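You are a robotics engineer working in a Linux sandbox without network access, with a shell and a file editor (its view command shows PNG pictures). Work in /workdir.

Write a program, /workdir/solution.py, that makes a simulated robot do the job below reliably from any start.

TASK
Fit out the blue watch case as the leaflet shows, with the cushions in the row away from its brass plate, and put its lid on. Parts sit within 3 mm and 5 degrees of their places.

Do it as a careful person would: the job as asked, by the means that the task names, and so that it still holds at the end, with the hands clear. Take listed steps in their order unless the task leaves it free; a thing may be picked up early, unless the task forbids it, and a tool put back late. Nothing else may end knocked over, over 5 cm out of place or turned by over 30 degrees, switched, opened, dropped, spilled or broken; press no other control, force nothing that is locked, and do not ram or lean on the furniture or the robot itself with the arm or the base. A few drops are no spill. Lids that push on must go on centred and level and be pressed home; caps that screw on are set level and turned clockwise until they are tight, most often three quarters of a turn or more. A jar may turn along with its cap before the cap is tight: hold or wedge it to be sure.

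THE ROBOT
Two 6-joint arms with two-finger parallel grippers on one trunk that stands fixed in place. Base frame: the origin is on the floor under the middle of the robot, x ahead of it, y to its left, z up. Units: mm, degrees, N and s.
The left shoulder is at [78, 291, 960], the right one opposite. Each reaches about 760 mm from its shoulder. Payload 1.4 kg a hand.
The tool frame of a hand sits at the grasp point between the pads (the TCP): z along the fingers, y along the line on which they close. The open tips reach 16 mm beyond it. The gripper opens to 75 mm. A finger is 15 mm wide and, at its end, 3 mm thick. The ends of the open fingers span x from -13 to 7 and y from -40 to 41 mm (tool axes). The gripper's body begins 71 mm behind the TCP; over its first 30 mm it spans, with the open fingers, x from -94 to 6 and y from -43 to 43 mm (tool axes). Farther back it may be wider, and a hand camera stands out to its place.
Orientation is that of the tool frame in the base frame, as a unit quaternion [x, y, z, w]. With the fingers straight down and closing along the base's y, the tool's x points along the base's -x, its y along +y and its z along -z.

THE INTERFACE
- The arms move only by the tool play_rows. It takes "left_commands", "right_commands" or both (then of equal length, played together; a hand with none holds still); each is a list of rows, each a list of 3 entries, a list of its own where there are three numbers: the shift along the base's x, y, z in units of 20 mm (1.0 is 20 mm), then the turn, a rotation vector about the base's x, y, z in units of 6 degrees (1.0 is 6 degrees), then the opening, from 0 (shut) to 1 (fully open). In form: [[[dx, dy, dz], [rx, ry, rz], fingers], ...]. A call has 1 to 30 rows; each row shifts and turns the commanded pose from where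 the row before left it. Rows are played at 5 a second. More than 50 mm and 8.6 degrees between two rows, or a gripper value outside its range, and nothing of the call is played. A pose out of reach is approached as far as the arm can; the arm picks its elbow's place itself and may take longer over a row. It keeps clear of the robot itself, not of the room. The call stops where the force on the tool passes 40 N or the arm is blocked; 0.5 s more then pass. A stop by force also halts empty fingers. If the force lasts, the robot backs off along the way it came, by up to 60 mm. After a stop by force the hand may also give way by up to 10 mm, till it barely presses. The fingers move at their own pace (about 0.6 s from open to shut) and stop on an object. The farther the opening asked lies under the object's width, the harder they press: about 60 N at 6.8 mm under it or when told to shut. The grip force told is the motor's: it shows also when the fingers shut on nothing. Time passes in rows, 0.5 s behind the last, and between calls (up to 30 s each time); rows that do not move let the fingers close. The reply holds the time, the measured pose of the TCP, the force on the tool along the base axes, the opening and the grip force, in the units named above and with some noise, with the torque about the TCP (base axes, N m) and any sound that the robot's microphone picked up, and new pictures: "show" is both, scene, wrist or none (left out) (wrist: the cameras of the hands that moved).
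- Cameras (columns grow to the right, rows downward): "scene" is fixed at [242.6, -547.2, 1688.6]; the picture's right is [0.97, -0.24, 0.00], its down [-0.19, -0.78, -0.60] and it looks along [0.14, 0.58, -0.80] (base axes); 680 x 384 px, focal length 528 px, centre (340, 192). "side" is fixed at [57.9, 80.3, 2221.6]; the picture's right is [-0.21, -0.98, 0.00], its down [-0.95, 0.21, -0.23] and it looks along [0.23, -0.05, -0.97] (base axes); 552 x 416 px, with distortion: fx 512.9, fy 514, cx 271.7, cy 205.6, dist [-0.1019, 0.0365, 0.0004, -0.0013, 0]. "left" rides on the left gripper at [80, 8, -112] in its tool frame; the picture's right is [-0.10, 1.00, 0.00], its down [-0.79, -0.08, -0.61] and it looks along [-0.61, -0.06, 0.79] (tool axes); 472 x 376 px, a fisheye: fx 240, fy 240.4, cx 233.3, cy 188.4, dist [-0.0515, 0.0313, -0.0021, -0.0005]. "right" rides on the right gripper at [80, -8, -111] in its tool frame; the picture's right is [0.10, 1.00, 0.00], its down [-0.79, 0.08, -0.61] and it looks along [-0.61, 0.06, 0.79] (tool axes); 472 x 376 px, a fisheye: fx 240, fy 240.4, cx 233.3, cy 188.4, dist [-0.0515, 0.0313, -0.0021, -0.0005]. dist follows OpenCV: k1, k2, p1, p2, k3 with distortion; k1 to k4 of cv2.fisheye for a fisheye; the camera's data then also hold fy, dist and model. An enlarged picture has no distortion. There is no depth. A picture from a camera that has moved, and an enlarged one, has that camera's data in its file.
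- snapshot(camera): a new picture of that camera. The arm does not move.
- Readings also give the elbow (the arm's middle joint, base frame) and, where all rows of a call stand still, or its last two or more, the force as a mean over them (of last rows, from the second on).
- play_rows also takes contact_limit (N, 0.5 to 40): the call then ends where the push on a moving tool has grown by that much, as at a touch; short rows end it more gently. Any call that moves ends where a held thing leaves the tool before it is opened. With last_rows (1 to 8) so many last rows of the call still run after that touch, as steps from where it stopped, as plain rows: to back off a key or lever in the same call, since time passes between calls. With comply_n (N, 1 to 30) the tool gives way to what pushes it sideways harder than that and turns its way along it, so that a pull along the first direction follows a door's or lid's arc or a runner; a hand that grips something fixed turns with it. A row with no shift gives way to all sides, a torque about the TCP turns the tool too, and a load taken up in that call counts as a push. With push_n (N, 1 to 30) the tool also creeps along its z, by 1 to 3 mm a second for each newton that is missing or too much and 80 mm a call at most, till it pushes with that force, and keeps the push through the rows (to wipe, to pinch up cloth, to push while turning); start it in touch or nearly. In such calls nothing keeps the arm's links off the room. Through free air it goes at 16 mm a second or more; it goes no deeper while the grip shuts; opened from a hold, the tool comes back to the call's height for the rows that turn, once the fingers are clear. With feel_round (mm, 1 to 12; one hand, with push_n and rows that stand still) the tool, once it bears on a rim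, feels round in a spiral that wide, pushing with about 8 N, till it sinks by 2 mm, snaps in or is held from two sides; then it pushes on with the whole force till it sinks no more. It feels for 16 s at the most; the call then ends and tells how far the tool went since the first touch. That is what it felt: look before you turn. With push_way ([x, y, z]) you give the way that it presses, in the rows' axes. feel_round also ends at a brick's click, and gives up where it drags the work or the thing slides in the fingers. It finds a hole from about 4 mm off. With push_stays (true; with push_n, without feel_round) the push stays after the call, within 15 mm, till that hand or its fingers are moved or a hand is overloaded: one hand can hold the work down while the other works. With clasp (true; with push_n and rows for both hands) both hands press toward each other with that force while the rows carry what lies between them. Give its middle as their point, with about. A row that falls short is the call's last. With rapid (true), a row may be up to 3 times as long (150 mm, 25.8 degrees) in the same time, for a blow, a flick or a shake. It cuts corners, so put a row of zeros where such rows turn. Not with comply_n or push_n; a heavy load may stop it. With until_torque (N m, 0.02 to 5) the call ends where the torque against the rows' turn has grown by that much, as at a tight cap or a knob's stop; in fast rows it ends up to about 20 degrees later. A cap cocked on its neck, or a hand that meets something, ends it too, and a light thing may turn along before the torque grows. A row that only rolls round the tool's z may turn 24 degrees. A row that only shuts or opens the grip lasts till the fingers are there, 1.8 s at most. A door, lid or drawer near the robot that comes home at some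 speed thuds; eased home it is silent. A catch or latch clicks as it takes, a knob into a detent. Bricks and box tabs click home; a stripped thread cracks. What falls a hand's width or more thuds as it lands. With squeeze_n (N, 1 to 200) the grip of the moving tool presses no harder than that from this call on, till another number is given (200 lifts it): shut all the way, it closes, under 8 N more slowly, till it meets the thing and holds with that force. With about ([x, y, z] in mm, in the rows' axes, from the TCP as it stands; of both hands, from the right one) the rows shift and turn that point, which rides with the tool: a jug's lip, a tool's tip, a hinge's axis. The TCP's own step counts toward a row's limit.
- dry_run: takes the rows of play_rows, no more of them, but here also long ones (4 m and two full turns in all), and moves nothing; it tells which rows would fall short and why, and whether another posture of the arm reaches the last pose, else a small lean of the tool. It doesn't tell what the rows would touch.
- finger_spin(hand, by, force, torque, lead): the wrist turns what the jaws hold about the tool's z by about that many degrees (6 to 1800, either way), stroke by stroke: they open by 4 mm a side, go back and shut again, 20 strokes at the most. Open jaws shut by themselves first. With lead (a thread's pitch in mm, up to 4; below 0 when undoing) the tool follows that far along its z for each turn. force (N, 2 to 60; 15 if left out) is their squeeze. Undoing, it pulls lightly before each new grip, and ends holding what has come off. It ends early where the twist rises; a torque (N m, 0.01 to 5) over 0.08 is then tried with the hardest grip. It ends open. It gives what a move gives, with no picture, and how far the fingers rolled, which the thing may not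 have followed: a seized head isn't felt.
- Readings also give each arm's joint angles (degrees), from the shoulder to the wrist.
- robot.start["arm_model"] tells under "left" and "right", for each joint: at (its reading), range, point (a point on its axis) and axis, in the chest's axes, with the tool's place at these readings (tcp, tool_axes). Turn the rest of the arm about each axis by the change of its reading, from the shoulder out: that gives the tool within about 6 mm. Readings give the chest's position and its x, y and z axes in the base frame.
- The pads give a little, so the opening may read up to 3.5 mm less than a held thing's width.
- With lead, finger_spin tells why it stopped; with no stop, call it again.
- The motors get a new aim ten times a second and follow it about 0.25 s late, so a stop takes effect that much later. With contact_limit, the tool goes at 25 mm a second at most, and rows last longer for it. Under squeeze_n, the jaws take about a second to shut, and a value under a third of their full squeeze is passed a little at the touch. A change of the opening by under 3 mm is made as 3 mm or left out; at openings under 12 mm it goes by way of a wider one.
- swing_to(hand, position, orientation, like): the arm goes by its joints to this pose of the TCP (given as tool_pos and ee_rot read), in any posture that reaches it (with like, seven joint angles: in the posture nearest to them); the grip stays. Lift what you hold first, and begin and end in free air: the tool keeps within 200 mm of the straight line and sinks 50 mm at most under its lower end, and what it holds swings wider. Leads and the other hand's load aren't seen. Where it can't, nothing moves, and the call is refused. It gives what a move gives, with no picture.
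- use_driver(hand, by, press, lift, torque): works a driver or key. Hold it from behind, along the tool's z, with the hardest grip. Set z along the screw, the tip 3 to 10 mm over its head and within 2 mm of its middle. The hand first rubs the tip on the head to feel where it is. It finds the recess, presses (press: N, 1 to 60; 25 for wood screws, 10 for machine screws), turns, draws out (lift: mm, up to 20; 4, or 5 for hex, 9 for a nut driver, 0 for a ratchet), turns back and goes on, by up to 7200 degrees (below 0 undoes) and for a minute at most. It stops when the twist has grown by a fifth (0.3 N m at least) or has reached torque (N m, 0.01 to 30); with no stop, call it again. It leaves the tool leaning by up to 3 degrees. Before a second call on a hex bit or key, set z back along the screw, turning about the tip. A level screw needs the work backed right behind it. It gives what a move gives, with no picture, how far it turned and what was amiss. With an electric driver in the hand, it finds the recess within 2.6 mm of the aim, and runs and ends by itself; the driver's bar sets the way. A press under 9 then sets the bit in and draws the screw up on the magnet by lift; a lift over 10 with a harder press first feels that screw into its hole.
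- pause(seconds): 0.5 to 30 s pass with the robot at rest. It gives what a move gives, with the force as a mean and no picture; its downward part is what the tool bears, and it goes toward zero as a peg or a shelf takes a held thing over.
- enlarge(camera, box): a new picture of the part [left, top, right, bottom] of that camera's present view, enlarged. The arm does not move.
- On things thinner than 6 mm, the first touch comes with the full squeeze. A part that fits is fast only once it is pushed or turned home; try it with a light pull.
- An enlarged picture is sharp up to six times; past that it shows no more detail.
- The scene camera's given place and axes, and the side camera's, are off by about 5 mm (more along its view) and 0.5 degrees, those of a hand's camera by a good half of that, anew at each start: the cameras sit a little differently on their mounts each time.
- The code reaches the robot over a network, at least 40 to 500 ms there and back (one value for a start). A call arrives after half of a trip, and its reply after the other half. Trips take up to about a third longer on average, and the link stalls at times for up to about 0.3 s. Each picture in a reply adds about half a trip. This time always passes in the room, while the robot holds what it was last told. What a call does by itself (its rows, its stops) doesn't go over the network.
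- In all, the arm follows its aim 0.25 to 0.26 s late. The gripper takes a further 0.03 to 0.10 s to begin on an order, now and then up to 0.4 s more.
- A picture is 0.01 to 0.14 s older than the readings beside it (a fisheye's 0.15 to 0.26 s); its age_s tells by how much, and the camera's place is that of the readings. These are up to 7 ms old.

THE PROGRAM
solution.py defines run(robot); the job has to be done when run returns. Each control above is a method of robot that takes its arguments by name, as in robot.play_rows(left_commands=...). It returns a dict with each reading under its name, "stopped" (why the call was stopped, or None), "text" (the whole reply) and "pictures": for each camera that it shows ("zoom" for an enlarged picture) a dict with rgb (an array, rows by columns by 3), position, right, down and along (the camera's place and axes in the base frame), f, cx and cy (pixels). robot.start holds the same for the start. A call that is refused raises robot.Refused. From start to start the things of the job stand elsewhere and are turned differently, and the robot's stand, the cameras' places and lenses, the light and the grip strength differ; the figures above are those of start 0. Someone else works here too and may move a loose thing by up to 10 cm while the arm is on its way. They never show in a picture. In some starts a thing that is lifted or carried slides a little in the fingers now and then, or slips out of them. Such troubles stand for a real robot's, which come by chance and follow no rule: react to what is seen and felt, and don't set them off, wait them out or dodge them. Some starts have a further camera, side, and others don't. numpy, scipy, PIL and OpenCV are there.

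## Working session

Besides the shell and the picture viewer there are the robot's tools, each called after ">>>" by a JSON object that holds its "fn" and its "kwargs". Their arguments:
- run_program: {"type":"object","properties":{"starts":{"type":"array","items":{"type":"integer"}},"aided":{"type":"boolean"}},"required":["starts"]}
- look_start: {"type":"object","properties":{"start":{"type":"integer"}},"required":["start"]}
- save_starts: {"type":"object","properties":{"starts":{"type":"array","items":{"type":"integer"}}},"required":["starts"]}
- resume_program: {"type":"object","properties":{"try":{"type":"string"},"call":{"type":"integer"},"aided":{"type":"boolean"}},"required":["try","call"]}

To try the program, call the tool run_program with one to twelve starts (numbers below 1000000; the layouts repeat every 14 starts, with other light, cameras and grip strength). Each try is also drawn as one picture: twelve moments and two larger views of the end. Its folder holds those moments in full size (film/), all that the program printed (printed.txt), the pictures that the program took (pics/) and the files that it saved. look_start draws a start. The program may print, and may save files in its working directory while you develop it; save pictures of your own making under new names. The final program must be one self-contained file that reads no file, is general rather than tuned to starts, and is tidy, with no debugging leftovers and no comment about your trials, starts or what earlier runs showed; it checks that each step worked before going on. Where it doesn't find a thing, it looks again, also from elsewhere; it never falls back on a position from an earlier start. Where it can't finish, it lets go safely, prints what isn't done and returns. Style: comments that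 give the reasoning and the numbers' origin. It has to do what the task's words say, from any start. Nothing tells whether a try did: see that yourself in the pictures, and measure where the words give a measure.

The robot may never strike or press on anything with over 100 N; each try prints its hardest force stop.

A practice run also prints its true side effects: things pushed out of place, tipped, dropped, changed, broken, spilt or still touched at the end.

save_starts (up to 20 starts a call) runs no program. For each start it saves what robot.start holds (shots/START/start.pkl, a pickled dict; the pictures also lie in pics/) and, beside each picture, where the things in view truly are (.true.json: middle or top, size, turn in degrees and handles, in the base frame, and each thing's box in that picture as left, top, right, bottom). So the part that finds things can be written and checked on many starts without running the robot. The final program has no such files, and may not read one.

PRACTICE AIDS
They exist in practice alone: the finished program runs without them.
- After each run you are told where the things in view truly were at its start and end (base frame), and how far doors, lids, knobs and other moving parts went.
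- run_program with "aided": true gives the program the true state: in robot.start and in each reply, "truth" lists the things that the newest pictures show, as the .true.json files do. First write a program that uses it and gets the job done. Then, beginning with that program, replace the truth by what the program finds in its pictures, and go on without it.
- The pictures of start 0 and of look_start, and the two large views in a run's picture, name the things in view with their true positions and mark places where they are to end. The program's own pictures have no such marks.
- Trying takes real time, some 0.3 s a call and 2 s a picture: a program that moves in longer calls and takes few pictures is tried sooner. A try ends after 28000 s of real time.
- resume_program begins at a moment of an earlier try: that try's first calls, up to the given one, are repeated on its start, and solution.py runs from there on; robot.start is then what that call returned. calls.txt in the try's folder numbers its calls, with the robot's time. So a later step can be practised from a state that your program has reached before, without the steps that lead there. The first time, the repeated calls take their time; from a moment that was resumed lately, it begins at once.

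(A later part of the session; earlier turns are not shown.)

```bash
cd /workdir; cat src/arm.py src/fit.py; cat build.py
```

```text
from plan import *
# ------------------------------------------------------------------------------------------------
# Moving one arm. Goals are true poses of the jaws; the rows are differences of readings.
# ------------------------------------------------------------------------------------------------

FAST, SLOW, CREEP = 35.0, 8.0, 2.5      # mm a row; a degree counts like 5 mm
SAFE_Z = TABLE_Z + 75                   # 20 mm above the highest thing, the lid's strap
TRAIL = np.array([0.13, 0.42, 0.22, 0.25, 0.2, 0.14])   # degrees by which friction holds each joint back


class Trouble(Exception):
    """A step didn't go as planned. The job then takes stock and plans anew."""


def reading(reply, side):
    return pose(reply[side + '_tool_pos'], Rotation.from_quat(reply[side + '_ee_rot']).as_matrix())


def over(jaws, height):
    """The jaws' pose drawn back upward, square to the line on which they close."""
    return pose(height * unit(UP - jaws[:3, 1] * jaws[2, 1])) @ jaws


def spaced(poses, pace):
    """Poses for the rows along a path. They start and end gently, or the soft arm would swing."""
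    twists = np.array([twist_to(a, b) for a, b in zip(poses, poses[1:])])
    efforts = np.maximum(norm(twists[:, :3]), 5 * norm(twists[:, 3:])) / pace + 1e-9
    ends = np.cumsum(efforts)
    rows = np.arange(1.0, np.ceil(ends[-1] + min(2, ends[-1])) + 1)
    speeds = np.minimum(np.minimum(rows, rows[::-1]), 3)
    marks = np.cumsum(speeds) / speeds.sum() * ends[-1]
    which = np.minimum(np.searchsorted(ends, marks), len(ends) - 1)
    return nudged(poses[which], twists[which] * (1 - (ends[which] - marks) / efforts[which])[:, None])


class Arm:
    def __init__(self, robot, world, hand):
        self.robot, self.world, self.hand, self.side = robot, world, hand, hand.kind
        self.opening, self.squeeze = 75.0, 0.0
        self.aim = hand.read        # what the arm would read if nothing held it back
        self.trail = np.zeros(6)
        self.felt = np.zeros(3)     # the upward force on the tool, and the torques about x and y

    @property
    def load(self):
        return next((thing for thing in self.world.known() if thing.parent is self.hand), None)

    def jaws_for(self, T):
        """Where the jaws are when their load is at T."""
        return T @ inv(self.load.local) @ self.hand.jaws.local

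    def take_in(self, reply):
        self.world.moved(self.hand, reading(reply, self.side))
        self.hand.set_gap(reply[self.side + '_finger_gap'])
        self.squeeze = reply[self.side + '_gripper_force']
        force = reply.get(self.side + '_mean force', reply[self.side + '_ft_force'])
        self.felt = np.r_[force[2], reply[self.side + '_torque'][:2]]

    def play(self, steps, **options):
        rows = [[(step[:3] / 20).tolist(), (step[3:] / 6).tolist(), self.opening / 75] for step in steps]
        for first in range(0, len(rows), 30):
            reply = self.robot.play_rows(**{self.side + '_commands': rows[first:first + 30]}, **options)
            self.take_in(reply)
            if reply['stopped']:
                self.aim = self.hand.read
                raise Trouble(reply['stopped'])

    def follow(self, jaws, pace):
        """Go through these poses. The rows start from the reading, which mends the last move's error."""
        path = np.concatenate([[self.hand.read], self.hand.reading_for(np.array(jaws))])
        aims = np.concatenate([path[:1], spaced(path, pace)])
        steps = [twist_to(a, b) for a, b in zip(aims, aims[1:])] + [np.zeros(6)]
        # A joint that turns round stands still till its friction is taken up, so that much is added.
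        steps[0] = steps[0] + self.turn_joints(5 * twist_to(*path[-2:]), path[-1])
        self.aim = path[-1]
        self.play(steps)

    def turn_joints(self, twist, read):
        """Keep track of how the joints trail. Gives the part of the twist that is lost in that."""
        joints, before = self.hand.effects(read)[:, 6:12], self.trail
        self.trail = np.clip(before + np.linalg.lstsq(joints, twist, rcond=None)[0], -TRAIL, TRAIL)
        return joints @ (self.trail - before)

    def inch(self, jaws):
        """A step of a few mm. Half of the last one's error is mended; the rest is mostly chance."""
        start = nudged(self.aim, 0.55 * twist_to(self.aim, self.hand.read))
        step = twist_to(start, self.hand.reading_for(jaws))
        step[2] = min(step[2], 0)       # a step up would overshoot, and lift the part out again
        self.aim = nudged(start, step)
        self.turn_joints(step, self.aim)
        rows = int(np.ceil(max(norm(step[:3]), 2 * norm(step[3:]), 2) / 1.5))
        self.play([step / rows] * rows + [np.zeros(6)] * 3)     # still rows give a mean of the force

    def resistance(self, free):
        """How hard something bears from below (N). A push on a long part's end shows best as torque."""
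        grown = self.felt - free
        return grown[0] + 8 * norm(grown[1:])

    def sway(self, twist):
        """Out by that twist, as far to the other side, and back."""
        self.play(np.outer([1] * 4 + [-1] * 8 + [1] * 4 + [0] * 3, twist / 4))

    def go(self, jaws, pace=SLOW):
        self.follow([jaws], pace)

    def rise(self, height, pace=SLOW):
        self.go(raised(self.hand.jaws.T, height), pace)

    def set_fingers(self, opening, squeeze=None):
        self.opening = min(opening, 75.0)
        self.play(np.zeros((2, 6)), **({'squeeze_n': squeeze} if squeeze else {}))

    def settle(self):
        """Wait till the arm has stopped swinging; a picture is older than the readings beside it."""
        for _ in range(8):
            before, gap = self.hand.read, self.hand.gap
            self.take_in(self.robot.pause(seconds=0.5))
            if norm(twist_to(before, self.hand.read)[:3]) < 0.35 and abs(self.hand.gap - gap) < 1:
                break

    def picture(self):
        self.settle()
        data = self.robot.snapshot(camera=self.side)['pictures'][self.side]
        self.world.moved(self.hand, camera_pose(data) @ inv(self.hand.mount))
        return Picture(data, self.hand)

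    def travel(self, goal, leaflet):
        """Up, across and down. The wrist's three joints each turn evenly, so none passes its end."""
        hand, pivot = self.hand, PIVOT[self.side]
        ends, share = np.array([hand.jaws.T, goal]), np.linspace(0, 1, 21)[:, None]
        wrists = apply(ends, WRIST)
        wrist = wrists[0] + share * (wrists[1] - wrists[0])
        out = unit((wrist - pivot) * [1, 1, 0])
        down = np.array([hand_axes(np.degrees(np.arctan2(y, x)), 0) for x, y, _ in out])
        angles = Rotation.from_matrix(np.swapaxes(down[[0, -1]], 1, 2) @ ends[:, :3, :3]).as_euler('YXZ')
        axes = down @ Rotation.from_euler('YXZ', angles[0] + share * (angles[1] - angles[0])).as_matrix()
        path = pose(wrist - axes @ WRIST, axes)
        points = hand_points(self.opening)
        if self.load:
            points = np.vstack([points, apply(inv(hand.jaws.T) @ self.load.T, self.load.shape.points)])
        path[:, 2, 3] += np.maximum(SAFE_Z - apply(path, points)[..., 2].min(1), 0)
        for _ in range(20):     # draw the path in where it is out of reach or near the leaflet
            tight = (hand.spare(path) < 8) & (norm(apply(path, WRIST) - pivot) > 450)
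            tight |= clearance(apply(path, points), [leaflet] if leaflet else []) < 10
            path[:, :3, 3] -= 6 * out * np.minimum(np.convolve(tight, [0.5, 1, 0.5], 'same'), 1)[:, None]
        self.follow([*path, goal], FAST)
        if norm(twist_to(hand.jaws.T, goal)[:3]) > 30:
            raise Trouble(f'the {self.side} arm fell short of its goal')
from arm import *
# ------------------------------------------------------------------------------------------------
# Fitting a held part into its seat
# ------------------------------------------------------------------------------------------------

TOUCH = 2.3         # N; five times the noise, and less than it takes to pivot the long divider in the jaws
SWAY = 7.5          # mm; the soft wrist gives by about 5 before a part that rests on a rim begins to slide
AIMS = (0, 0, 1.3, -1.3, 0)     # mm beside a slot, for each attempt with one grip; its mouth catches within 1.5


class Fitting:
    """A part has half a millimetre of play, and the arm strays by as much. So the part comes down
    tilted and a little off to one side, till its low corner is between the walls. It slides over
    till that corner bears on them, and only then comes level. Each step is short and ends by feeling
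    for resistance. A divider that has landed beside its slot is swayed across it; any part that
    still doesn't go on is lifted and aimed anew.

    A stage is the low corner's height, how far the part has slid toward it, and the share of the tilt.
    """

    def __init__(self, case, arm, goal, look):
        self.case, self.arm, self.thing, self.goal, self.look = case, arm, arm.load, goal, look
        kind = self.thing.kind
        self.slotted = 'divider' in kind
        # The low side; how much lower it is along x and y; the low corner's depth; the slide's start and end.
        if self.slotted:    # the end near the camera goes first
            low = goal[:2, 0].round() * np.sign(self.thing.T[:3, 0] @ arm.hand.T[:3, 0])
            dips, self.depth, self.before, self.after = 18 * low, 23, 0, 2.5
        elif kind == 'lid':     # it goes round the liner, so the slide is reversed; this tilt spares the reach
            low = np.sign(apply(inv(case.T), PIVOT[arm.side]))[:2]
            dips, self.depth, self.before, self.after = (9, 7) * low, 30, 3.5, -4
        else:       # a cushion's round edges guide it in as it is; the outer rolls slide up to their walls
            dips, self.depth, self.before, self.after = np.array(DIPS.get(kind, (0, 0))), 27.5, -3, 2.5
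            low = np.sign(dips + [goal[0, 3] - CELLS[0] if kind == 'roll' else 0, 0])
        self.low, self.across = np.r_[low, 0], np.cross(UP, np.r_[low, 0])
        self.foot = np.array(corners(*zip(self.thing.shape.low[:2], self.thing.shape.high[:2]), (0,)))
        size = np.ptp(apply(goal, self.foot), axis=0)[:2]
        self.tilt = np.degrees(np.cross(UP, np.r_[dips / size, 0]))
        self.corner, self.length = np.r_[low * size / 2, 0], size.max()
        self.offset = np.zeros(2)       # mm across a divider: of all of it, and of its high end alone
        self.free = arm.felt

    def target(self, height, slid, tilted, sway=(0, 0)):
        aside, swung = self.offset + sway
        turn = UP * swung / self.length
        shift = self.low * slid + self.across * aside - np.cross(turn, self.corner)
        T = nudged(self.goal, np.r_[shift, self.tilt * tilted + np.degrees(turn)])
        return raised(T, height - apply(T, self.foot)[:, 2].min())

    def jaws(self, *stage):
        return self.arm.jaws_for(self.case.T @ self.target(*stage))

    def in_case(self, points):
        return apply(inv(self.case.T) @ self.thing.T, points)

    def heights(self):
        return self.in_case(self.foot)[:, 2]

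    def pass_through(self, start, end, limit=TOUCH, sway=(SWAY, 0)):
        """Step from one stage to another. False as soon as something is in the way, and stays there."""
        way = norm(apply(self.target(*end), self.foot) - apply(self.target(*start), self.foot)).max()
        for stage in np.linspace(start, end, int(np.ceil(way / 3.2)) + 1)[1:]:
            self.arm.inch(self.jaws(*stage))
            dbg_step(self, stage)
            if self.arm.resistance(self.free) > limit and self.slotted and self.heights().max() > self.goal[2, 3] + 5:
                self.arm.sway(twist_to(self.jaws(*stage), self.jaws(*stage, sway)))
                dbg_step(self, stage, 'sway')
            if self.arm.resistance(self.free) > limit:
                return False
        return True

    def dip(self):
        """Bring the low corner between the walls. False if it has landed on them."""
        # A divider overlaps the liner by only 2.8 mm, and a sinking arm drifts outward. So its end
        # is aimed farther over the liner, or it could come down inside it and beside the slot.
        outward = unit((self.thing.T[:3, 3] - PIVOT[self.arm.side]) * [1, 1, 0])
        over = self.before + self.slotted * (0.7 - self.case.T[:3, :3] @ self.low @ outward)
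        hover, mouth, down = (RIM + 12, over, 1), (RIM - 3, over, 1), (self.depth, self.before, 1)
        self.arm.go(self.jaws(*hover))
        self.look()
        self.free = self.arm.felt
        passed = self.pass_through(hover, mouth) and self.pass_through(mouth, down)
        inside = self.heights().min() < (RIM + SHELL) / 2
        if inside and not passed and self.slotted:      # it stands on the shell, and is drawn off that
            self.pass_through(down, (self.depth, self.before - 3, 1), np.inf)
        dbg('  dip', passed, self.heights().min(), self.offset, over)
        return passed or inside

    def level(self, drop):
        """Slide the low corner home and bring the others down beside it. Gives the last stage, if they are in."""
        home = (self.depth, self.after, 1)
        self.pass_through((self.depth, self.before, 1), home, np.inf)
        self.look(pushed=True)
        if self.slotted:    # the low end is in its slot, so any offset that it seems to have is the picture's
            self.offset[0] = (self.in_case(self.goal[:3, :3].T @ self.corner) - self.goal[:3, 3]) @ self.across
        self.arm.inch(self.jaws(*home))
        # A part is in once its high corner is well below what that could land on: for a divider
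        # the shell, for the lid the liner, for the others a divider, whose top is at 33.7.
        if self.slotted:
            inside, last = SHELL - 4, (SHELL - 12, self.after, 0.35)
        elif self.thing.kind == 'lid':
            inside, last = (RIM + SHELL) / 2, (SHELL - 0.5, self.after, 0)
        else:
            inside, last = 31, (max(self.depth, FLOOR + min(drop(), DROP)), self.after, 0)
        passed = self.pass_through(home, last, TOUCH if self.slotted else 2.5 * TOUCH, (0, SWAY))
        passed &= self.arm.resistance(self.free) < TOUCH
        dbg('  level', passed, self.heights().max(), self.offset, self.after)
        return last if passed or self.heights().max() < inside else None

    def sink(self, stage, drop):
        """Go down till the part stands, or till it is that far above its seat. False if it sticks."""
        bottom = self.goal[2, 3] + (drop or -5)
        self.pass_through(stage, (min(bottom, stage[0]), self.after / 3, 0), (3 if self.slotted else 2) * TOUCH)
        dbg('  sink', drop, self.arm.resistance(self.free), twist_to(self.goal, inv(self.case.T) @ self.thing.T))
        return self.heights().mean() < self.goal[2, 3] + drop + 5

    def enter(self, attempt, drop):
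        """True once the part is in; if not, it is lifted clear again. drop() tells how high the fingers must stay."""
        self.offset = np.array([AIMS[attempt], -AIMS[attempt - 1]], float) * self.slotted
        stage = self.dip() and self.level(drop)
        if stage and self.sink(stage, min(drop(), DROP + 1)):
            return True
        self.arm.rise(RIM + 16 - self.heights().min())
        return False
"""build.py final | build.py dev [stop=N] [resume=path]"""
import sys, re
mods = ['geo', 'shapes', 'kin', 'vis', 'world', 'find', 'fall', 'plan', 'arm', 'fit', 'job']
parts = [re.sub(r'^from \w+ import \*\n', '', open(f'/workdir/src/{m}.py').read(), flags=re.M).strip('\n') for m in mods]
text = '\n\n\n'.join(parts) + '\n'
opt = dict(a.split('=') for a in sys.argv[2:])
if sys.argv[1] == 'final':
    text = re.sub(r'^ *dbg\w*\(.*\n', '', text, flags=re.M)
else:
    text += f"\nSKIP = [{opt.get('skip', '')}]\nMAX_CALLS = {opt.get('calls', 1100)}\nSTOP_AFTER = {opt.get('stop')}\nRESUME = {('/workdir/' + opt['resume']) if 'resume' in opt else None!r}\n" + open('/workdir/devwrap.py').read()
    if 'exp' in opt: text += open('/workdir/' + opt['exp']).read()
compile(text, 'solution.py', 'exec')
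open('/workdir/solution.py', 'w').write(text)
print(len(text.split('\n')), 'lines')
```

```bash
cd /workdir; cat src/geo.py src/shapes.py src/kin.py src/vis.py
```

```text
import copy
import itertools

import cv2
import numpy as np
from scipy.linalg import block_diag
from scipy.ndimage import gaussian_filter1d, maximum_filter
from scipy.spatial import ConvexHull
from scipy.spatial.transform import Rotation

# ------------------------------------------------------------------------------------------------
# Poses: 4 x 4 matrices, in mm and degrees. A twist is a shift followed by a rotation vector.
# ------------------------------------------------------------------------------------------------

UP = np.array([0.0, 0.0, 1.0])


def rot(vector):
    matrices = Rotation.from_rotvec(np.reshape(vector, (-1, 3)), degrees=True).as_matrix()
    return matrices.reshape(np.shape(vector) + (3,))


def rotvec(matrix):
    return Rotation.from_matrix(matrix[:3, :3]).as_rotvec(degrees=True)


def pose(place=(0, 0, 0), axes=None, yaw=0.0):
    """One pose, or a stack of them for a stack of places."""
    T = np.tile(np.eye(4), np.shape(place)[:-1] + (1, 1))
    T[..., :3, :3] = rot(np.multiply.outer(yaw, UP)) if axes is None else axes
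    T[..., :3, 3] = place
    return T


def inv(T):
    return np.linalg.inv(T)


def apply(T, points):
    """Points carried by one pose, or by each of a stack of poses."""
    if T.ndim > 2 and np.ndim(points) > 1:
        return points @ np.swapaxes(T[..., :3, :3], -1, -2) + T[..., None, :3, 3]
    return np.asarray(points, float) @ np.swapaxes(T[..., :3, :3], -1, -2) + T[..., :3, 3]


def nudged(T, twist):
    """T shifted and turned about its own origin, along the axes that T is given in."""
    return pose(T[..., :3, 3] + twist[..., :3], rot(twist[..., 3:]) @ T[..., :3, :3])


def twist_to(A, B):
    """The twist for which nudged(A, twist) is B."""
    return np.r_[B[:3, 3] - A[:3, 3], rotvec(B[:3, :3] @ A[:3, :3].T)]


def raised(T, height):
    return pose([0, 0, height]) @ T


def yaw_of(T):
    return np.degrees(np.arctan2(T[1, 0], T[0, 0]))


def wrap(angle, period=360.0):
    return (angle + period / 2) % period - period / 2


def dot(a, b):
    return (a * b).sum(-1)


def norm(v):
    return np.linalg.norm(v, axis=-1)


def unit(v):
    return v / (norm(v)[..., None] + 1e-12)
from geo import *
# ------------------------------------------------------------------------------------------------
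# Shapes: a few convex solids each, with the origin under the thing's middle. All sizes were
# measured in enlarged pictures of the hand cameras.
# ------------------------------------------------------------------------------------------------

TABLE_Z, TABLE_FRONT = 740.0, 250.0
MAT = 0.8                       # things stand this deep in the cutting mat
FLOOR, SHELL, RIM = 6.0, 29.0, 36.0     # heights in the case: floor, blue shell, tan liner
PITCH = 60.0                    # of the slots in the liner
HOLDER_SLOTS = (48.0, 16.0, -16.0, -48.0)   # the long divider stands in the first
HOLDER_FOOT = 8.0

# Colours of faces that look up, in the light in which the mat has the first of them.
COLOURS = {'mat': (86, 90, 90), 'wood': (195, 148, 85), 'paper': (195, 188, 175), 'tan': (152, 128, 90),
           'blue': (50, 62, 79), 'brown': (120, 88, 58), 'steel': (150, 143, 131), 'red': (120, 48, 47),
           'grey': (80, 80, 78), 'green': (58, 100, 68), 'cream': (200, 186, 158), 'black': (70, 68, 66),
           'brass': (165, 132, 60), 'strap': (140, 92, 58), 'floor': (30, 30, 30)}
PAINTS = list(COLOURS)


class Solid:
    """The convex hull of some points: its faces for rays and clearances, its edges for matching."""

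    def __init__(self, points, paint, matched=True):
        self.points = np.asarray(points, float)
        self.paint = PAINTS.index(paint)
        hull = ConvexHull(self.points)
        self.planes = hull.equations[np.unique(hull.equations.round(4), axis=0, return_index=True)[1]]
        self.triangles, self.normals = self.points[hull.simplices], hull.equations[:, :3]
        self.low, self.high = self.points.min(0), self.points.max(0)
        self.centre = (self.low + self.high) / 2
        self.radius = norm(self.points - self.centre).max()
        self.edges = []
        for a, (ends, neighbours) in enumerate(zip(hull.simplices, hull.neighbors)):
            for k, b in enumerate(neighbours):
                na, nb = hull.equations[a, :3], hull.equations[b, :3]
                if matched and a < b and na @ nb < 0.9999:
                    self.edges.append(np.r_[self.points[np.delete(ends, k)].ravel(), na, nb])


class Shape:
    def __init__(self, *solids):
        self.solids = solids
        self.points = np.vstack([s.points for s in solids])
        self.low, self.high = self.points.min(0), self.points.max(0)
        self.centre = (self.low + self.high) / 2
        self.edges = np.array([e for s in solids for e in s.edges]).reshape(-1, 4, 3)

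    def skin(self, count, rng):
        """Points spread over the surface, with their normals and paints."""
        triangles, normals, paints = map(np.concatenate, zip(*[
            (s.triangles, s.normals, [s.paint] * len(s.normals)) for s in self.solids]))
        ends = np.cumsum(norm(np.cross(triangles[:, 1] - triangles[:, 0], triangles[:, 2] - triangles[:, 0])))
        which = np.searchsorted(ends, (np.arange(count) + 0.5) / count * ends[-1])
        return np.einsum('nk,nkj->nj', rng.dirichlet([1] * 3, count), triangles[which]), normals[which], paints[which]


def corners(xs, ys, zs):
    return list(itertools.product(xs, ys, zs))


def both(half):
    return -half, half


def prism(outline, ys):
    return [(x, y, z) for x, z in outline for y in ys]


def rounded(hx, hy, radius, zs):
    return [(sx * (hx - radius + radius * np.cos(a)), sy * (hy - radius + radius * np.sin(a)), z)
            for a in np.linspace(0, np.pi / 2, 4) for sx in both(1) for sy in both(1) for z in zs]


def stud(x, y, radius, zs):
    return Solid([(x + radius * np.cos(a), y + radius * np.sin(a), z)
                  for a in np.arange(12) * np.pi / 6 for z in zs], 'brass')


def pieces(half, cuts, width):
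    """What is left of the stretch from -half to half between cuts of that width."""
    ends = [-half] + [cut + side * width / 2 for cut in sorted(cuts) for side in both(1)] + [half]
    return zip(ends[::2], ends[1::2])


def case_shape():
    """236 x 116 inside. The liner is 3.5 thick, with slots of 5 whose mouths flare by 1."""
    solids = [Solid(corners(both(121.5), both(61.5), (1, FLOOR)), 'tan'),
              Solid(corners(both(22), (-67.5, -66.5), (8, 24)), 'brass', matched=False)]
    shell = np.array(rounded(126.5, 66.5, 3, (0, SHELL)))
    for axis, inner, half, slots in ((1, 58, 121.5, (-PITCH, 0, PITCH)), (0, 118, 61.5, (0,))):
        for side in both(1):
            outside = shell[shell[:, axis] * side > 0]
            inside = outside.copy()
            inside[:, axis] = side * (inner + 3.5)
            solids.append(Solid(np.vstack([outside, inside]), 'blue'))
            faces = (side * inner, side * (inner + 3.5))
            for (a, b), (c, d) in zip(pieces(half, slots, 5), pieces(half, slots, 7)):
                piece = np.array(corners((a, b), faces, (FLOOR, RIM - 1)) + corners((c, d), faces, (RIM,)))
                solids.append(Solid(piece[:, [1 - axis, axis, 2]], 'tan'))
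    return Shape(*solids)


def divider_shape(half, notches, whole, notched):
    return Shape(Solid(corners(both(half), both(2), whole), 'brown'),
                 *[Solid(corners(xs, both(2), notched), 'brown') for xs in pieces(half, notches, 5)])


def cushion_shape(scale=1.0, radius=8.6):
    points = []
    for a in np.linspace(0, np.pi / 2, 5):
        inset, rise = radius * (1 - np.cos(a)), radius * (1 - np.sin(a))
        points += rounded(21.9 - inset, 27 - inset, radius - inset, (rise, 42.5 - rise))
    return Shape(Solid(np.unique(np.round(points, 6), axis=0) * scale, 'cream'))


def roll_shape(radius=9.0):
    crown = [(radius * np.cos(a), 41.2 - radius + radius * np.sin(a)) for a in np.linspace(0, np.pi, 13)]
    return Shape(Solid(prism(crown + [(-radius, 0), (radius, 0)], both(27.5)), 'red'))


def lid_shape():
    """The strap is 16 wide and 4 thick, and arches 27 above the lid."""
    arch = [(61, 32.5), (44, 32.5), (29, 50.3), (0, 55.5)]
    links = [[(side * x, z - down) for x, z in ends for down in (0, 4)]
             for side in both(1) for ends in zip(arch, arch[1:])]
    return Shape(Solid(rounded(126.4, 66.5, 3, (0, 28.5)), 'blue'),
                 *[Solid(prism(link, both(8.1)), 'strap') for link in links])


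def holder_shape():
    return Shape(Solid(corners(both(50), both(60), (0, 4.7)), 'steel'),
                 *[Solid(corners((x - 6, x + 6), ys, (4.7, 17.7)), 'steel')
                   for x in both(42) for ys in pieces(60, HOLDER_SLOTS, 6)])


# A finger at its tip, knee and root, in the tool's axes: z, from x, to x, inner y, outer y.
FINGER = ((16, -5, 6.2, 0, 2.8), (-12, -29, 7.1, 0.5, 7.2), (-58, -90, 9.9, 1.9, 23.2))


def finger_shape(side):
    tip, knee, root = [corners((x0, x1), (side * y0, side * y1), (z,)) for z, x0, x1, y0, y1 in FINGER]
    return Shape(Solid(tip + knee, 'black'), Solid(knee + root, 'black'))


SHAPES = {
    'case': case_shape(), 'lid': lid_shape(), 'holder': holder_shape(),
    'long divider': divider_shape(120.7, (-PITCH, 0, PITCH), (0, 13.6), (13.6, 27.7)),
    'short divider': divider_shape(60.8, (0,), (14.2, 27.7), (0, 14.2)),
    'cushion': cushion_shape(), 'roll': roll_shape(),
    'pad': Shape(Solid(corners(both(27.4), both(27.4), (0, 39.7)), 'grey'),
                 *[stud(x, y, 3.3, (39, 39.9)) for x in both(11.8) for y in both(11.8)]),
    'coffer': Shape(Solid(corners(both(27.45), both(27.45), (0, 29.6)), 'green'), stud(0, 0, 6.4, (29.6, 42))),
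    'finger -': finger_shape(-1), 'finger +': finger_shape(1),
    'palm': Shape(Solid(corners((-94, 11), both(62), (-101, -56)), 'black', matched=False),
                  Solid(corners((-80, -8), both(36), (-260, -101)), 'black', matched=False)),
}
from geo import *
# ------------------------------------------------------------------------------------------------
# The arm's geometry, as robot.start["arm_model"] gives it for both arms
# ------------------------------------------------------------------------------------------------

PIVOT = {'left': np.array([60.0, 300.0, 960.0]), 'right': np.array([60.0, -300.0, 960.0])}
SHOULDER, UPPER_ARM, FOREARM, KNUCKLE = 20.0, 264.0, 252.25, 74.0
WRIST = np.array([-44.0, 0.0, -166.3])      # where the last two axes cross, in the tool's axes


def hand_axes(heading, lean):
    """Fingers down and leaning forward, toward heading, about the line on which they close."""
    return rot([0, 0, heading]) @ rot([0, -lean, 0]) @ np.diag([-1.0, 1.0, -1.0])


def posture(side, T):
    """For tool poses: a point on each joint's axis, the axes, and the reach that is left (mm)."""
    wrist, z = apply(T, WRIST), T[..., :3, 2]
    out = unit((wrist - PIVOT[side]) * [1, 1, 0])
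    across = np.cross(UP, out)
    link = unit(z - across * dot(z, across)[..., None])
    knuckle, shoulder = wrist - KNUCKLE * link, PIVOT[side] + SHOULDER * out
    span = knuckle - shoulder
    bend = np.arccos(np.clip((dot(span, span) - UPPER_ARM ** 2 - FOREARM ** 2) / (2 * UPPER_ARM * FOREARM), -1, 1))
    lift = (np.arctan2(dot(span, out), span[..., 2])
            - np.arctan2(FOREARM * np.sin(bend), UPPER_ARM + FOREARM * np.cos(bend)))
    elbow = shoulder + UPPER_ARM * (np.sin(lift)[..., None] * out + np.cos(lift)[..., None] * UP)
    swivel = np.cross(across, link)
    elbow_angle = np.degrees(bend) + 13.8       # the forearm is cranked by this much
    pitch = wrap(np.degrees(np.arctan2(dot(link, out), link[..., 2]) - lift) - elbow_angle)
    roll = np.degrees(np.arctan2(dot(np.cross(swivel, T[..., :3, 0]), z), dot(swivel, T[..., :3, 0])))
    # A degree to a joint's end counts like 3 mm to the stretched arm. The wrist also keeps off the other arm's foot.
    spare = np.min([UPPER_ARM + FOREARM - norm(span), 3 * (88 - abs(pitch)), 3 * (118 - abs(roll)),
                    3 * (165 - elbow_angle), 3 * (80 - np.degrees(np.arcsin(0.9999 * abs(dot(z, across))))),
                    norm(wrist[..., :2] - PIVOT[side][:2] * [1, -1]) - 200], 0)
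    return (PIVOT[side], shoulder, elbow, knuckle, wrist, wrist), (UP, across, across, across, swivel, z), spare
from shapes import *
# ------------------------------------------------------------------------------------------------
# Seeing: the edges of the shapes are matched to colour steps in a hand camera's picture
# ------------------------------------------------------------------------------------------------

# Colours are compared as logarithms, so that exposure and colour cast drop out of a step. The
# features are brightness and two hues; hue counts for more, as shadows change brightness.
TO_FEATURES = np.array([[1 / 3, 1 / 3, 1 / 3], [1.2, 0, -1.2], [-1.0, 2.0, -1.0]], np.float32).T
LIT = 0.3       # faces whose normal points up by more than this count as level
DARK = 12.0     # added before the logarithm, or the grain would swamp the hue of dark pixels


def features(rgb):
    return np.log(np.asarray(rgb, np.float32) + DARK) @ TO_FEATURES


def expected_colour(paint, normals):
    """The light comes from above: upright faces are less than half as bright as level ones."""
    shade = np.where(normals[:, 2] > LIT, 1.0, 0.46)
    return features(np.array(list(COLOURS.values()))[paint] * shade[:, None])


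def sample(image, uv):
    uv = np.asarray(uv, np.float32)
    return cv2.remap(image, uv[..., 0], uv[..., 1], cv2.INTER_LINEAR, borderMode=cv2.BORDER_REPLICATE)


def camera_pose(data):
    axes = np.array([data['right'], data['down'], data['along']]).T
    return pose(data['position'], Rotation.from_matrix(axes).as_matrix())


class Picture:
    """A fisheye picture, and the hand whose camera took it."""

    def __init__(self, data, hand):
        self.hand = hand
        self.rgb = np.asarray(data['rgb'], np.float32)
        self.size = np.array(self.rgb.shape[1::-1])
        self.focal = np.array([data['f'], data['fy']])
        self.middle = np.array([data['cx'], data['cy']]) - 0.5      # counted from the first pixel's middle
        self.lens = np.r_[data['dist'][::-1], 1]

    @property
    def camera(self):
        return self.hand.T @ self.hand.mount

    def pixels(self, points):
        """Where points of the base frame show, and whether they are in the picture at all."""
        local = apply(inv(self.camera), points)
        off = norm(local[..., :2]) + 1e-9
        angle = np.arctan2(off, local[..., 2])
        uv = self.middle + self.focal * local[..., :2] * (angle * np.polyval(self.lens, angle ** 2) / off)[..., None]
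        in_circle = angle < 1.0     # the lens's image circle ends at about 60 degrees
        return uv, in_circle & (uv > 3).all(-1) & (uv < self.size - 4).all(-1)

    def rays(self, uv):
        xy = (uv - self.middle) / self.focal
        angle = radius = norm(xy) + 1e-9
        for _ in range(6):
            angle = radius / np.polyval(self.lens, angle ** 2)
        return np.c_[xy * (np.sin(angle) / radius)[:, None], np.cos(angle)] @ self.camera[:3, :3].T


def cast(eye, rays, bodies):
    """What each ray meets first: how far off, which body (-1 for none), its paint and its normal."""
    depth = (TABLE_Z + MAT - 0.01 - eye[2]) / np.minimum(rays[:, 2], -1e-3)
    owner, paint, normal = np.full(len(rays), -1), np.zeros(len(rays), int), np.tile(UP, (len(rays), 1))
    for index, body in enumerate(bodies):
        T = body.T
        origin, ways = apply(inv(T), eye), rays @ T[:3, :3]
        for solid in body.shape.solids:
            to = solid.centre - origin
            tangent = to @ to - solid.radius ** 2
            near = np.flatnonzero(ways @ to > (np.sqrt(tangent) if tangent > 0 else -np.inf))
            if not len(near):
                continue
            rate = ways[near] @ solid.planes[:, :3].T
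            t = -(solid.planes[:, :3] @ origin + solid.planes[:, 3]) / np.where(abs(rate) < 1e-9, 1e-9, rate)
            entries = np.where(rate <= -1e-9, t, -np.inf)
            enter, leave = entries.max(1), np.where(rate > -1e-9, t, np.inf).min(1)
            hit = (enter < leave) & (enter > 0) & (enter < depth[near])
            found = near[hit]
            depth[found], owner[found], paint[found] = enter[hit], index, solid.paint
            normal[found] = solid.planes[entries[hit].argmax(1), :3] @ T[:3, :3].T
    return depth, owner, paint, normal


def edge_points(picture, body):
    """Points on those edges of a body that could show, with their directions and how crisp they are."""
    edges, T = body.shape.edges, body.T
    eye = apply(inv(T), picture.camera[:3, 3])
    facing = np.einsum('ekj,ej->ek', edges[:, 2:], eye - edges[:, 0]) > 0
    outline = facing[:, 0] != facing[:, 1]
    crease = dot(edges[:, 2], edges[:, 3]) < 0.75
    lit = edges[:, 2:] @ T[2, :3] > LIT         # on a rounded face the light fades about here
    chosen = outline | facing.all(1) & (crease | (lit[:, 0] != lit[:, 1]))
    a, b = edges[chosen, 0], edges[chosen, 1]
    length = np.arccos(np.clip(dot(unit(a - eye), unit(b - eye)), -1, 1)) * picture.focal[0]
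    ends = np.cumsum(length)
    at = np.arange(1.0, ends[-1], np.clip(ends[-1] / 80, 2.5, 5))       # every few pixels
    which = np.searchsorted(ends, at)
    X = b[which] + ((ends[which] - at) / length[which])[:, None] * (a - b)[which]
    return apply(T, X), unit(b - a)[which] @ T[:3, :3].T, np.where(outline | crease, 1, 0.3)[chosen][which]


class Lines:
    """Short search lines across the visible edges of the matched bodies."""

    def __init__(self, picture, bodies, matched):
        self.picture = picture
        parts = [edge_points(picture, body) for body in matched]
        owner = np.repeat([bodies.index(body) for body in matched], [len(part[0]) for part in parts])
        X, way, crisp = map(np.concatenate, zip(*parts))
        X[:, 2] = np.where(abs(X[:, 2] - TABLE_Z) < MAT, TABLE_Z + MAT, X[:, 2])
        uv, inside = picture.pixels(X)
        owner, X, way, crisp, uv = (each[inside] for each in (owner, X, way, crisp, uv))
        slope = np.stack([picture.pixels(X + 0.05 * axis)[0] - uv for axis in np.eye(3)], 2) / 0.05
        along = unit(np.einsum('nij,nj->ni', slope, way))
        across = along[:, ::-1] * [1, -1]

        # Five rays for each point: is it hidden, what lies on its two sides, is another edge close by?
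        eye, offsets = picture.camera[:3, 3], np.array([-2.4, -0.4, 0, 0.4, 2.4])
        spots = uv[:, None] + offsets[:, None] * across[:, None]
        rays = picture.rays(spots.reshape(-1, 2))
        depth, met, paint, normal = cast(eye, rays, bodies)
        off_table = ((depth > 700) | (eye[0] + rays[:, 0] * depth < TABLE_FRONT)).reshape(-1, 5)
        depth, met = depth.reshape(-1, 5), met.reshape(-1, 5)
        colour = expected_colour(paint, normal).reshape(-1, 5, 3)
        own = norm(colour[:, 3] - colour[:, 1])
        other = norm(colour[:, 0] - colour[:, 1]) + norm(colour[:, 4] - colour[:, 3])
        keep = ((depth[:, 2] > norm(X - eye) - 0.4) & (met[:, [1, 3]] == owner[:, None]).any(1)
                & (own > 0.12) & (norm(colour[:, 4] - colour[:, 0]) > 0.12))
        self.owner, self.X, self.uv = owner[keep], X[keep], uv[keep]
        self.along, self.across = along[keep], across[keep]
        self.colour, self.bare = colour[keep][:, [0, 4]], met[keep][:, [0, 4]] < 0
        self.afar = self.bare & off_table[keep][:, [0, 4]]
        self.gradient = np.einsum('ni,nij->nj', across, slope)[keep]
        self.clean = (crisp * np.minimum(own / 0.5, 1) / (1 + (2.0 * other / (own + 0.1)) ** 2))[keep]

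    def jacobian(self, T):
        """Pixels across each edge for a twist of its points about the origin of T."""
        return np.c_[self.gradient, np.cross(self.X - T[:3, 3], self.gradient) * np.pi / 180]

    def scan(self, reach):
        """Score each pixel along the lines: does the colour step there as it should at that edge?"""
        self.reach = int(reach) + 2
        steps = np.arange(-self.reach - 3, self.reach + 4.0)
        spots = self.uv[:, None] + steps[:, None] * self.across[:, None]
        rgb = np.mean([sample(self.picture.rgb, spots + k * self.along[:, None]) for k in (-1.6, -0.8, 0, 0.8, 1.6)], 0)
        step = gaussian_filter1d(features(rgb), 1.0, axis=1, order=1)[:, 3:-3] * 3.3
        size = norm(step)
        self.score = np.zeros(size.shape)
        # What no shape covers is one of these.
        for ground, where in (('mat', self.bare), ('wood', self.bare), ('paper', self.bare), ('floor', self.afar)):
            sides = np.where(where[..., None], features(COLOURS[ground]), self.colour)
            wanted = sides[:, 1] - sides[:, 0]
            along = np.maximum(dot(step, unit(wanted)[:, None]), 0)
            full = np.clip(0.45 * norm(wanted), 0.12, 0.4)[:, None]
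            self.score = np.maximum(self.score, along / (size + 0.02) * np.minimum(along / full, 1))
        # A step's place is taken from the plain pixel values, in which the blur is symmetric.
        # Where only the hue should step, shadows would mislead, so the hue alone counts.
        wanted = self.colour[:, 1] - self.colour[:, 0]
        hue = dot(gaussian_filter1d(features(rgb)[..., 1:], 1.0, axis=1, order=1), wanted[:, None, 1:])
        by_hue = (abs(wanted[:, :1]) < 0.2) & (norm(wanted[:, 1:])[:, None] > 0.25)
        plain = np.where(by_hue, abs(hue) * 100, norm(gaussian_filter1d(rgb, 0.8, axis=1, order=1)))
        left, mid, right = plain[:, 2:-4], plain[:, 3:-3], plain[:, 4:-2]
        self.peak = (mid > left) & (mid >= right)
        self.place = steps[3:-3] + np.clip(0.5 * (left - right) / np.minimum(left - 2 * mid + right, -1e-6), -0.5, 0.5)

    def nearest(self, shift, spread):
        """For each line the best step near the given shift: its place and its score."""
        worth = self.peak * self.score * np.exp(-0.5 * ((self.place - shift[:, None]) / spread) ** 2)
        best, rows = worth.argmax(1), np.arange(len(worth))
        return self.place[rows, best], self.score[rows, best] * (worth[rows, best] > 0.02)

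    def search(self, J, rng):
        """The unknowns (of unit spread) that put most edges on steps, by sampling ever more narrowly."""
        some = rng.permutation(len(J))[:300]
        score, J = self.score[some], J[some]
        mean = best = np.zeros(J.shape[1])
        cover, starts = np.eye(J.shape[1]) * 1.5, np.arange(len(J)) * score.shape[1]
        for _ in range(6):
            width = np.sqrt(np.mean(dot(J @ cover, J)))
            soft = gaussian_filter1d(score, np.clip(0.2 * width, 0.6, 3.0), axis=1, mode='constant')
            soft[:, [0, -1]] = 0
            soft /= max(np.percentile(soft.max(1), 80), 1e-3)
            trial = np.vstack([best, rng.multivariate_normal(mean, cover, 200 * J.shape[1])])
            index = np.clip(np.rint(trial @ J.T).astype(int) + self.reach, 0, score.shape[1] - 1)
            merit = soft.ravel()[index + starts].mean(1) - 0.004 * dot(trial, trial)
            elite = trial[np.argsort(-merit)[:25]]
            best, mean = elite[0], elite[:12].mean(0)
            cover = 1.3 * np.cov(elite.T) + 0.03 * cover
        return best
```

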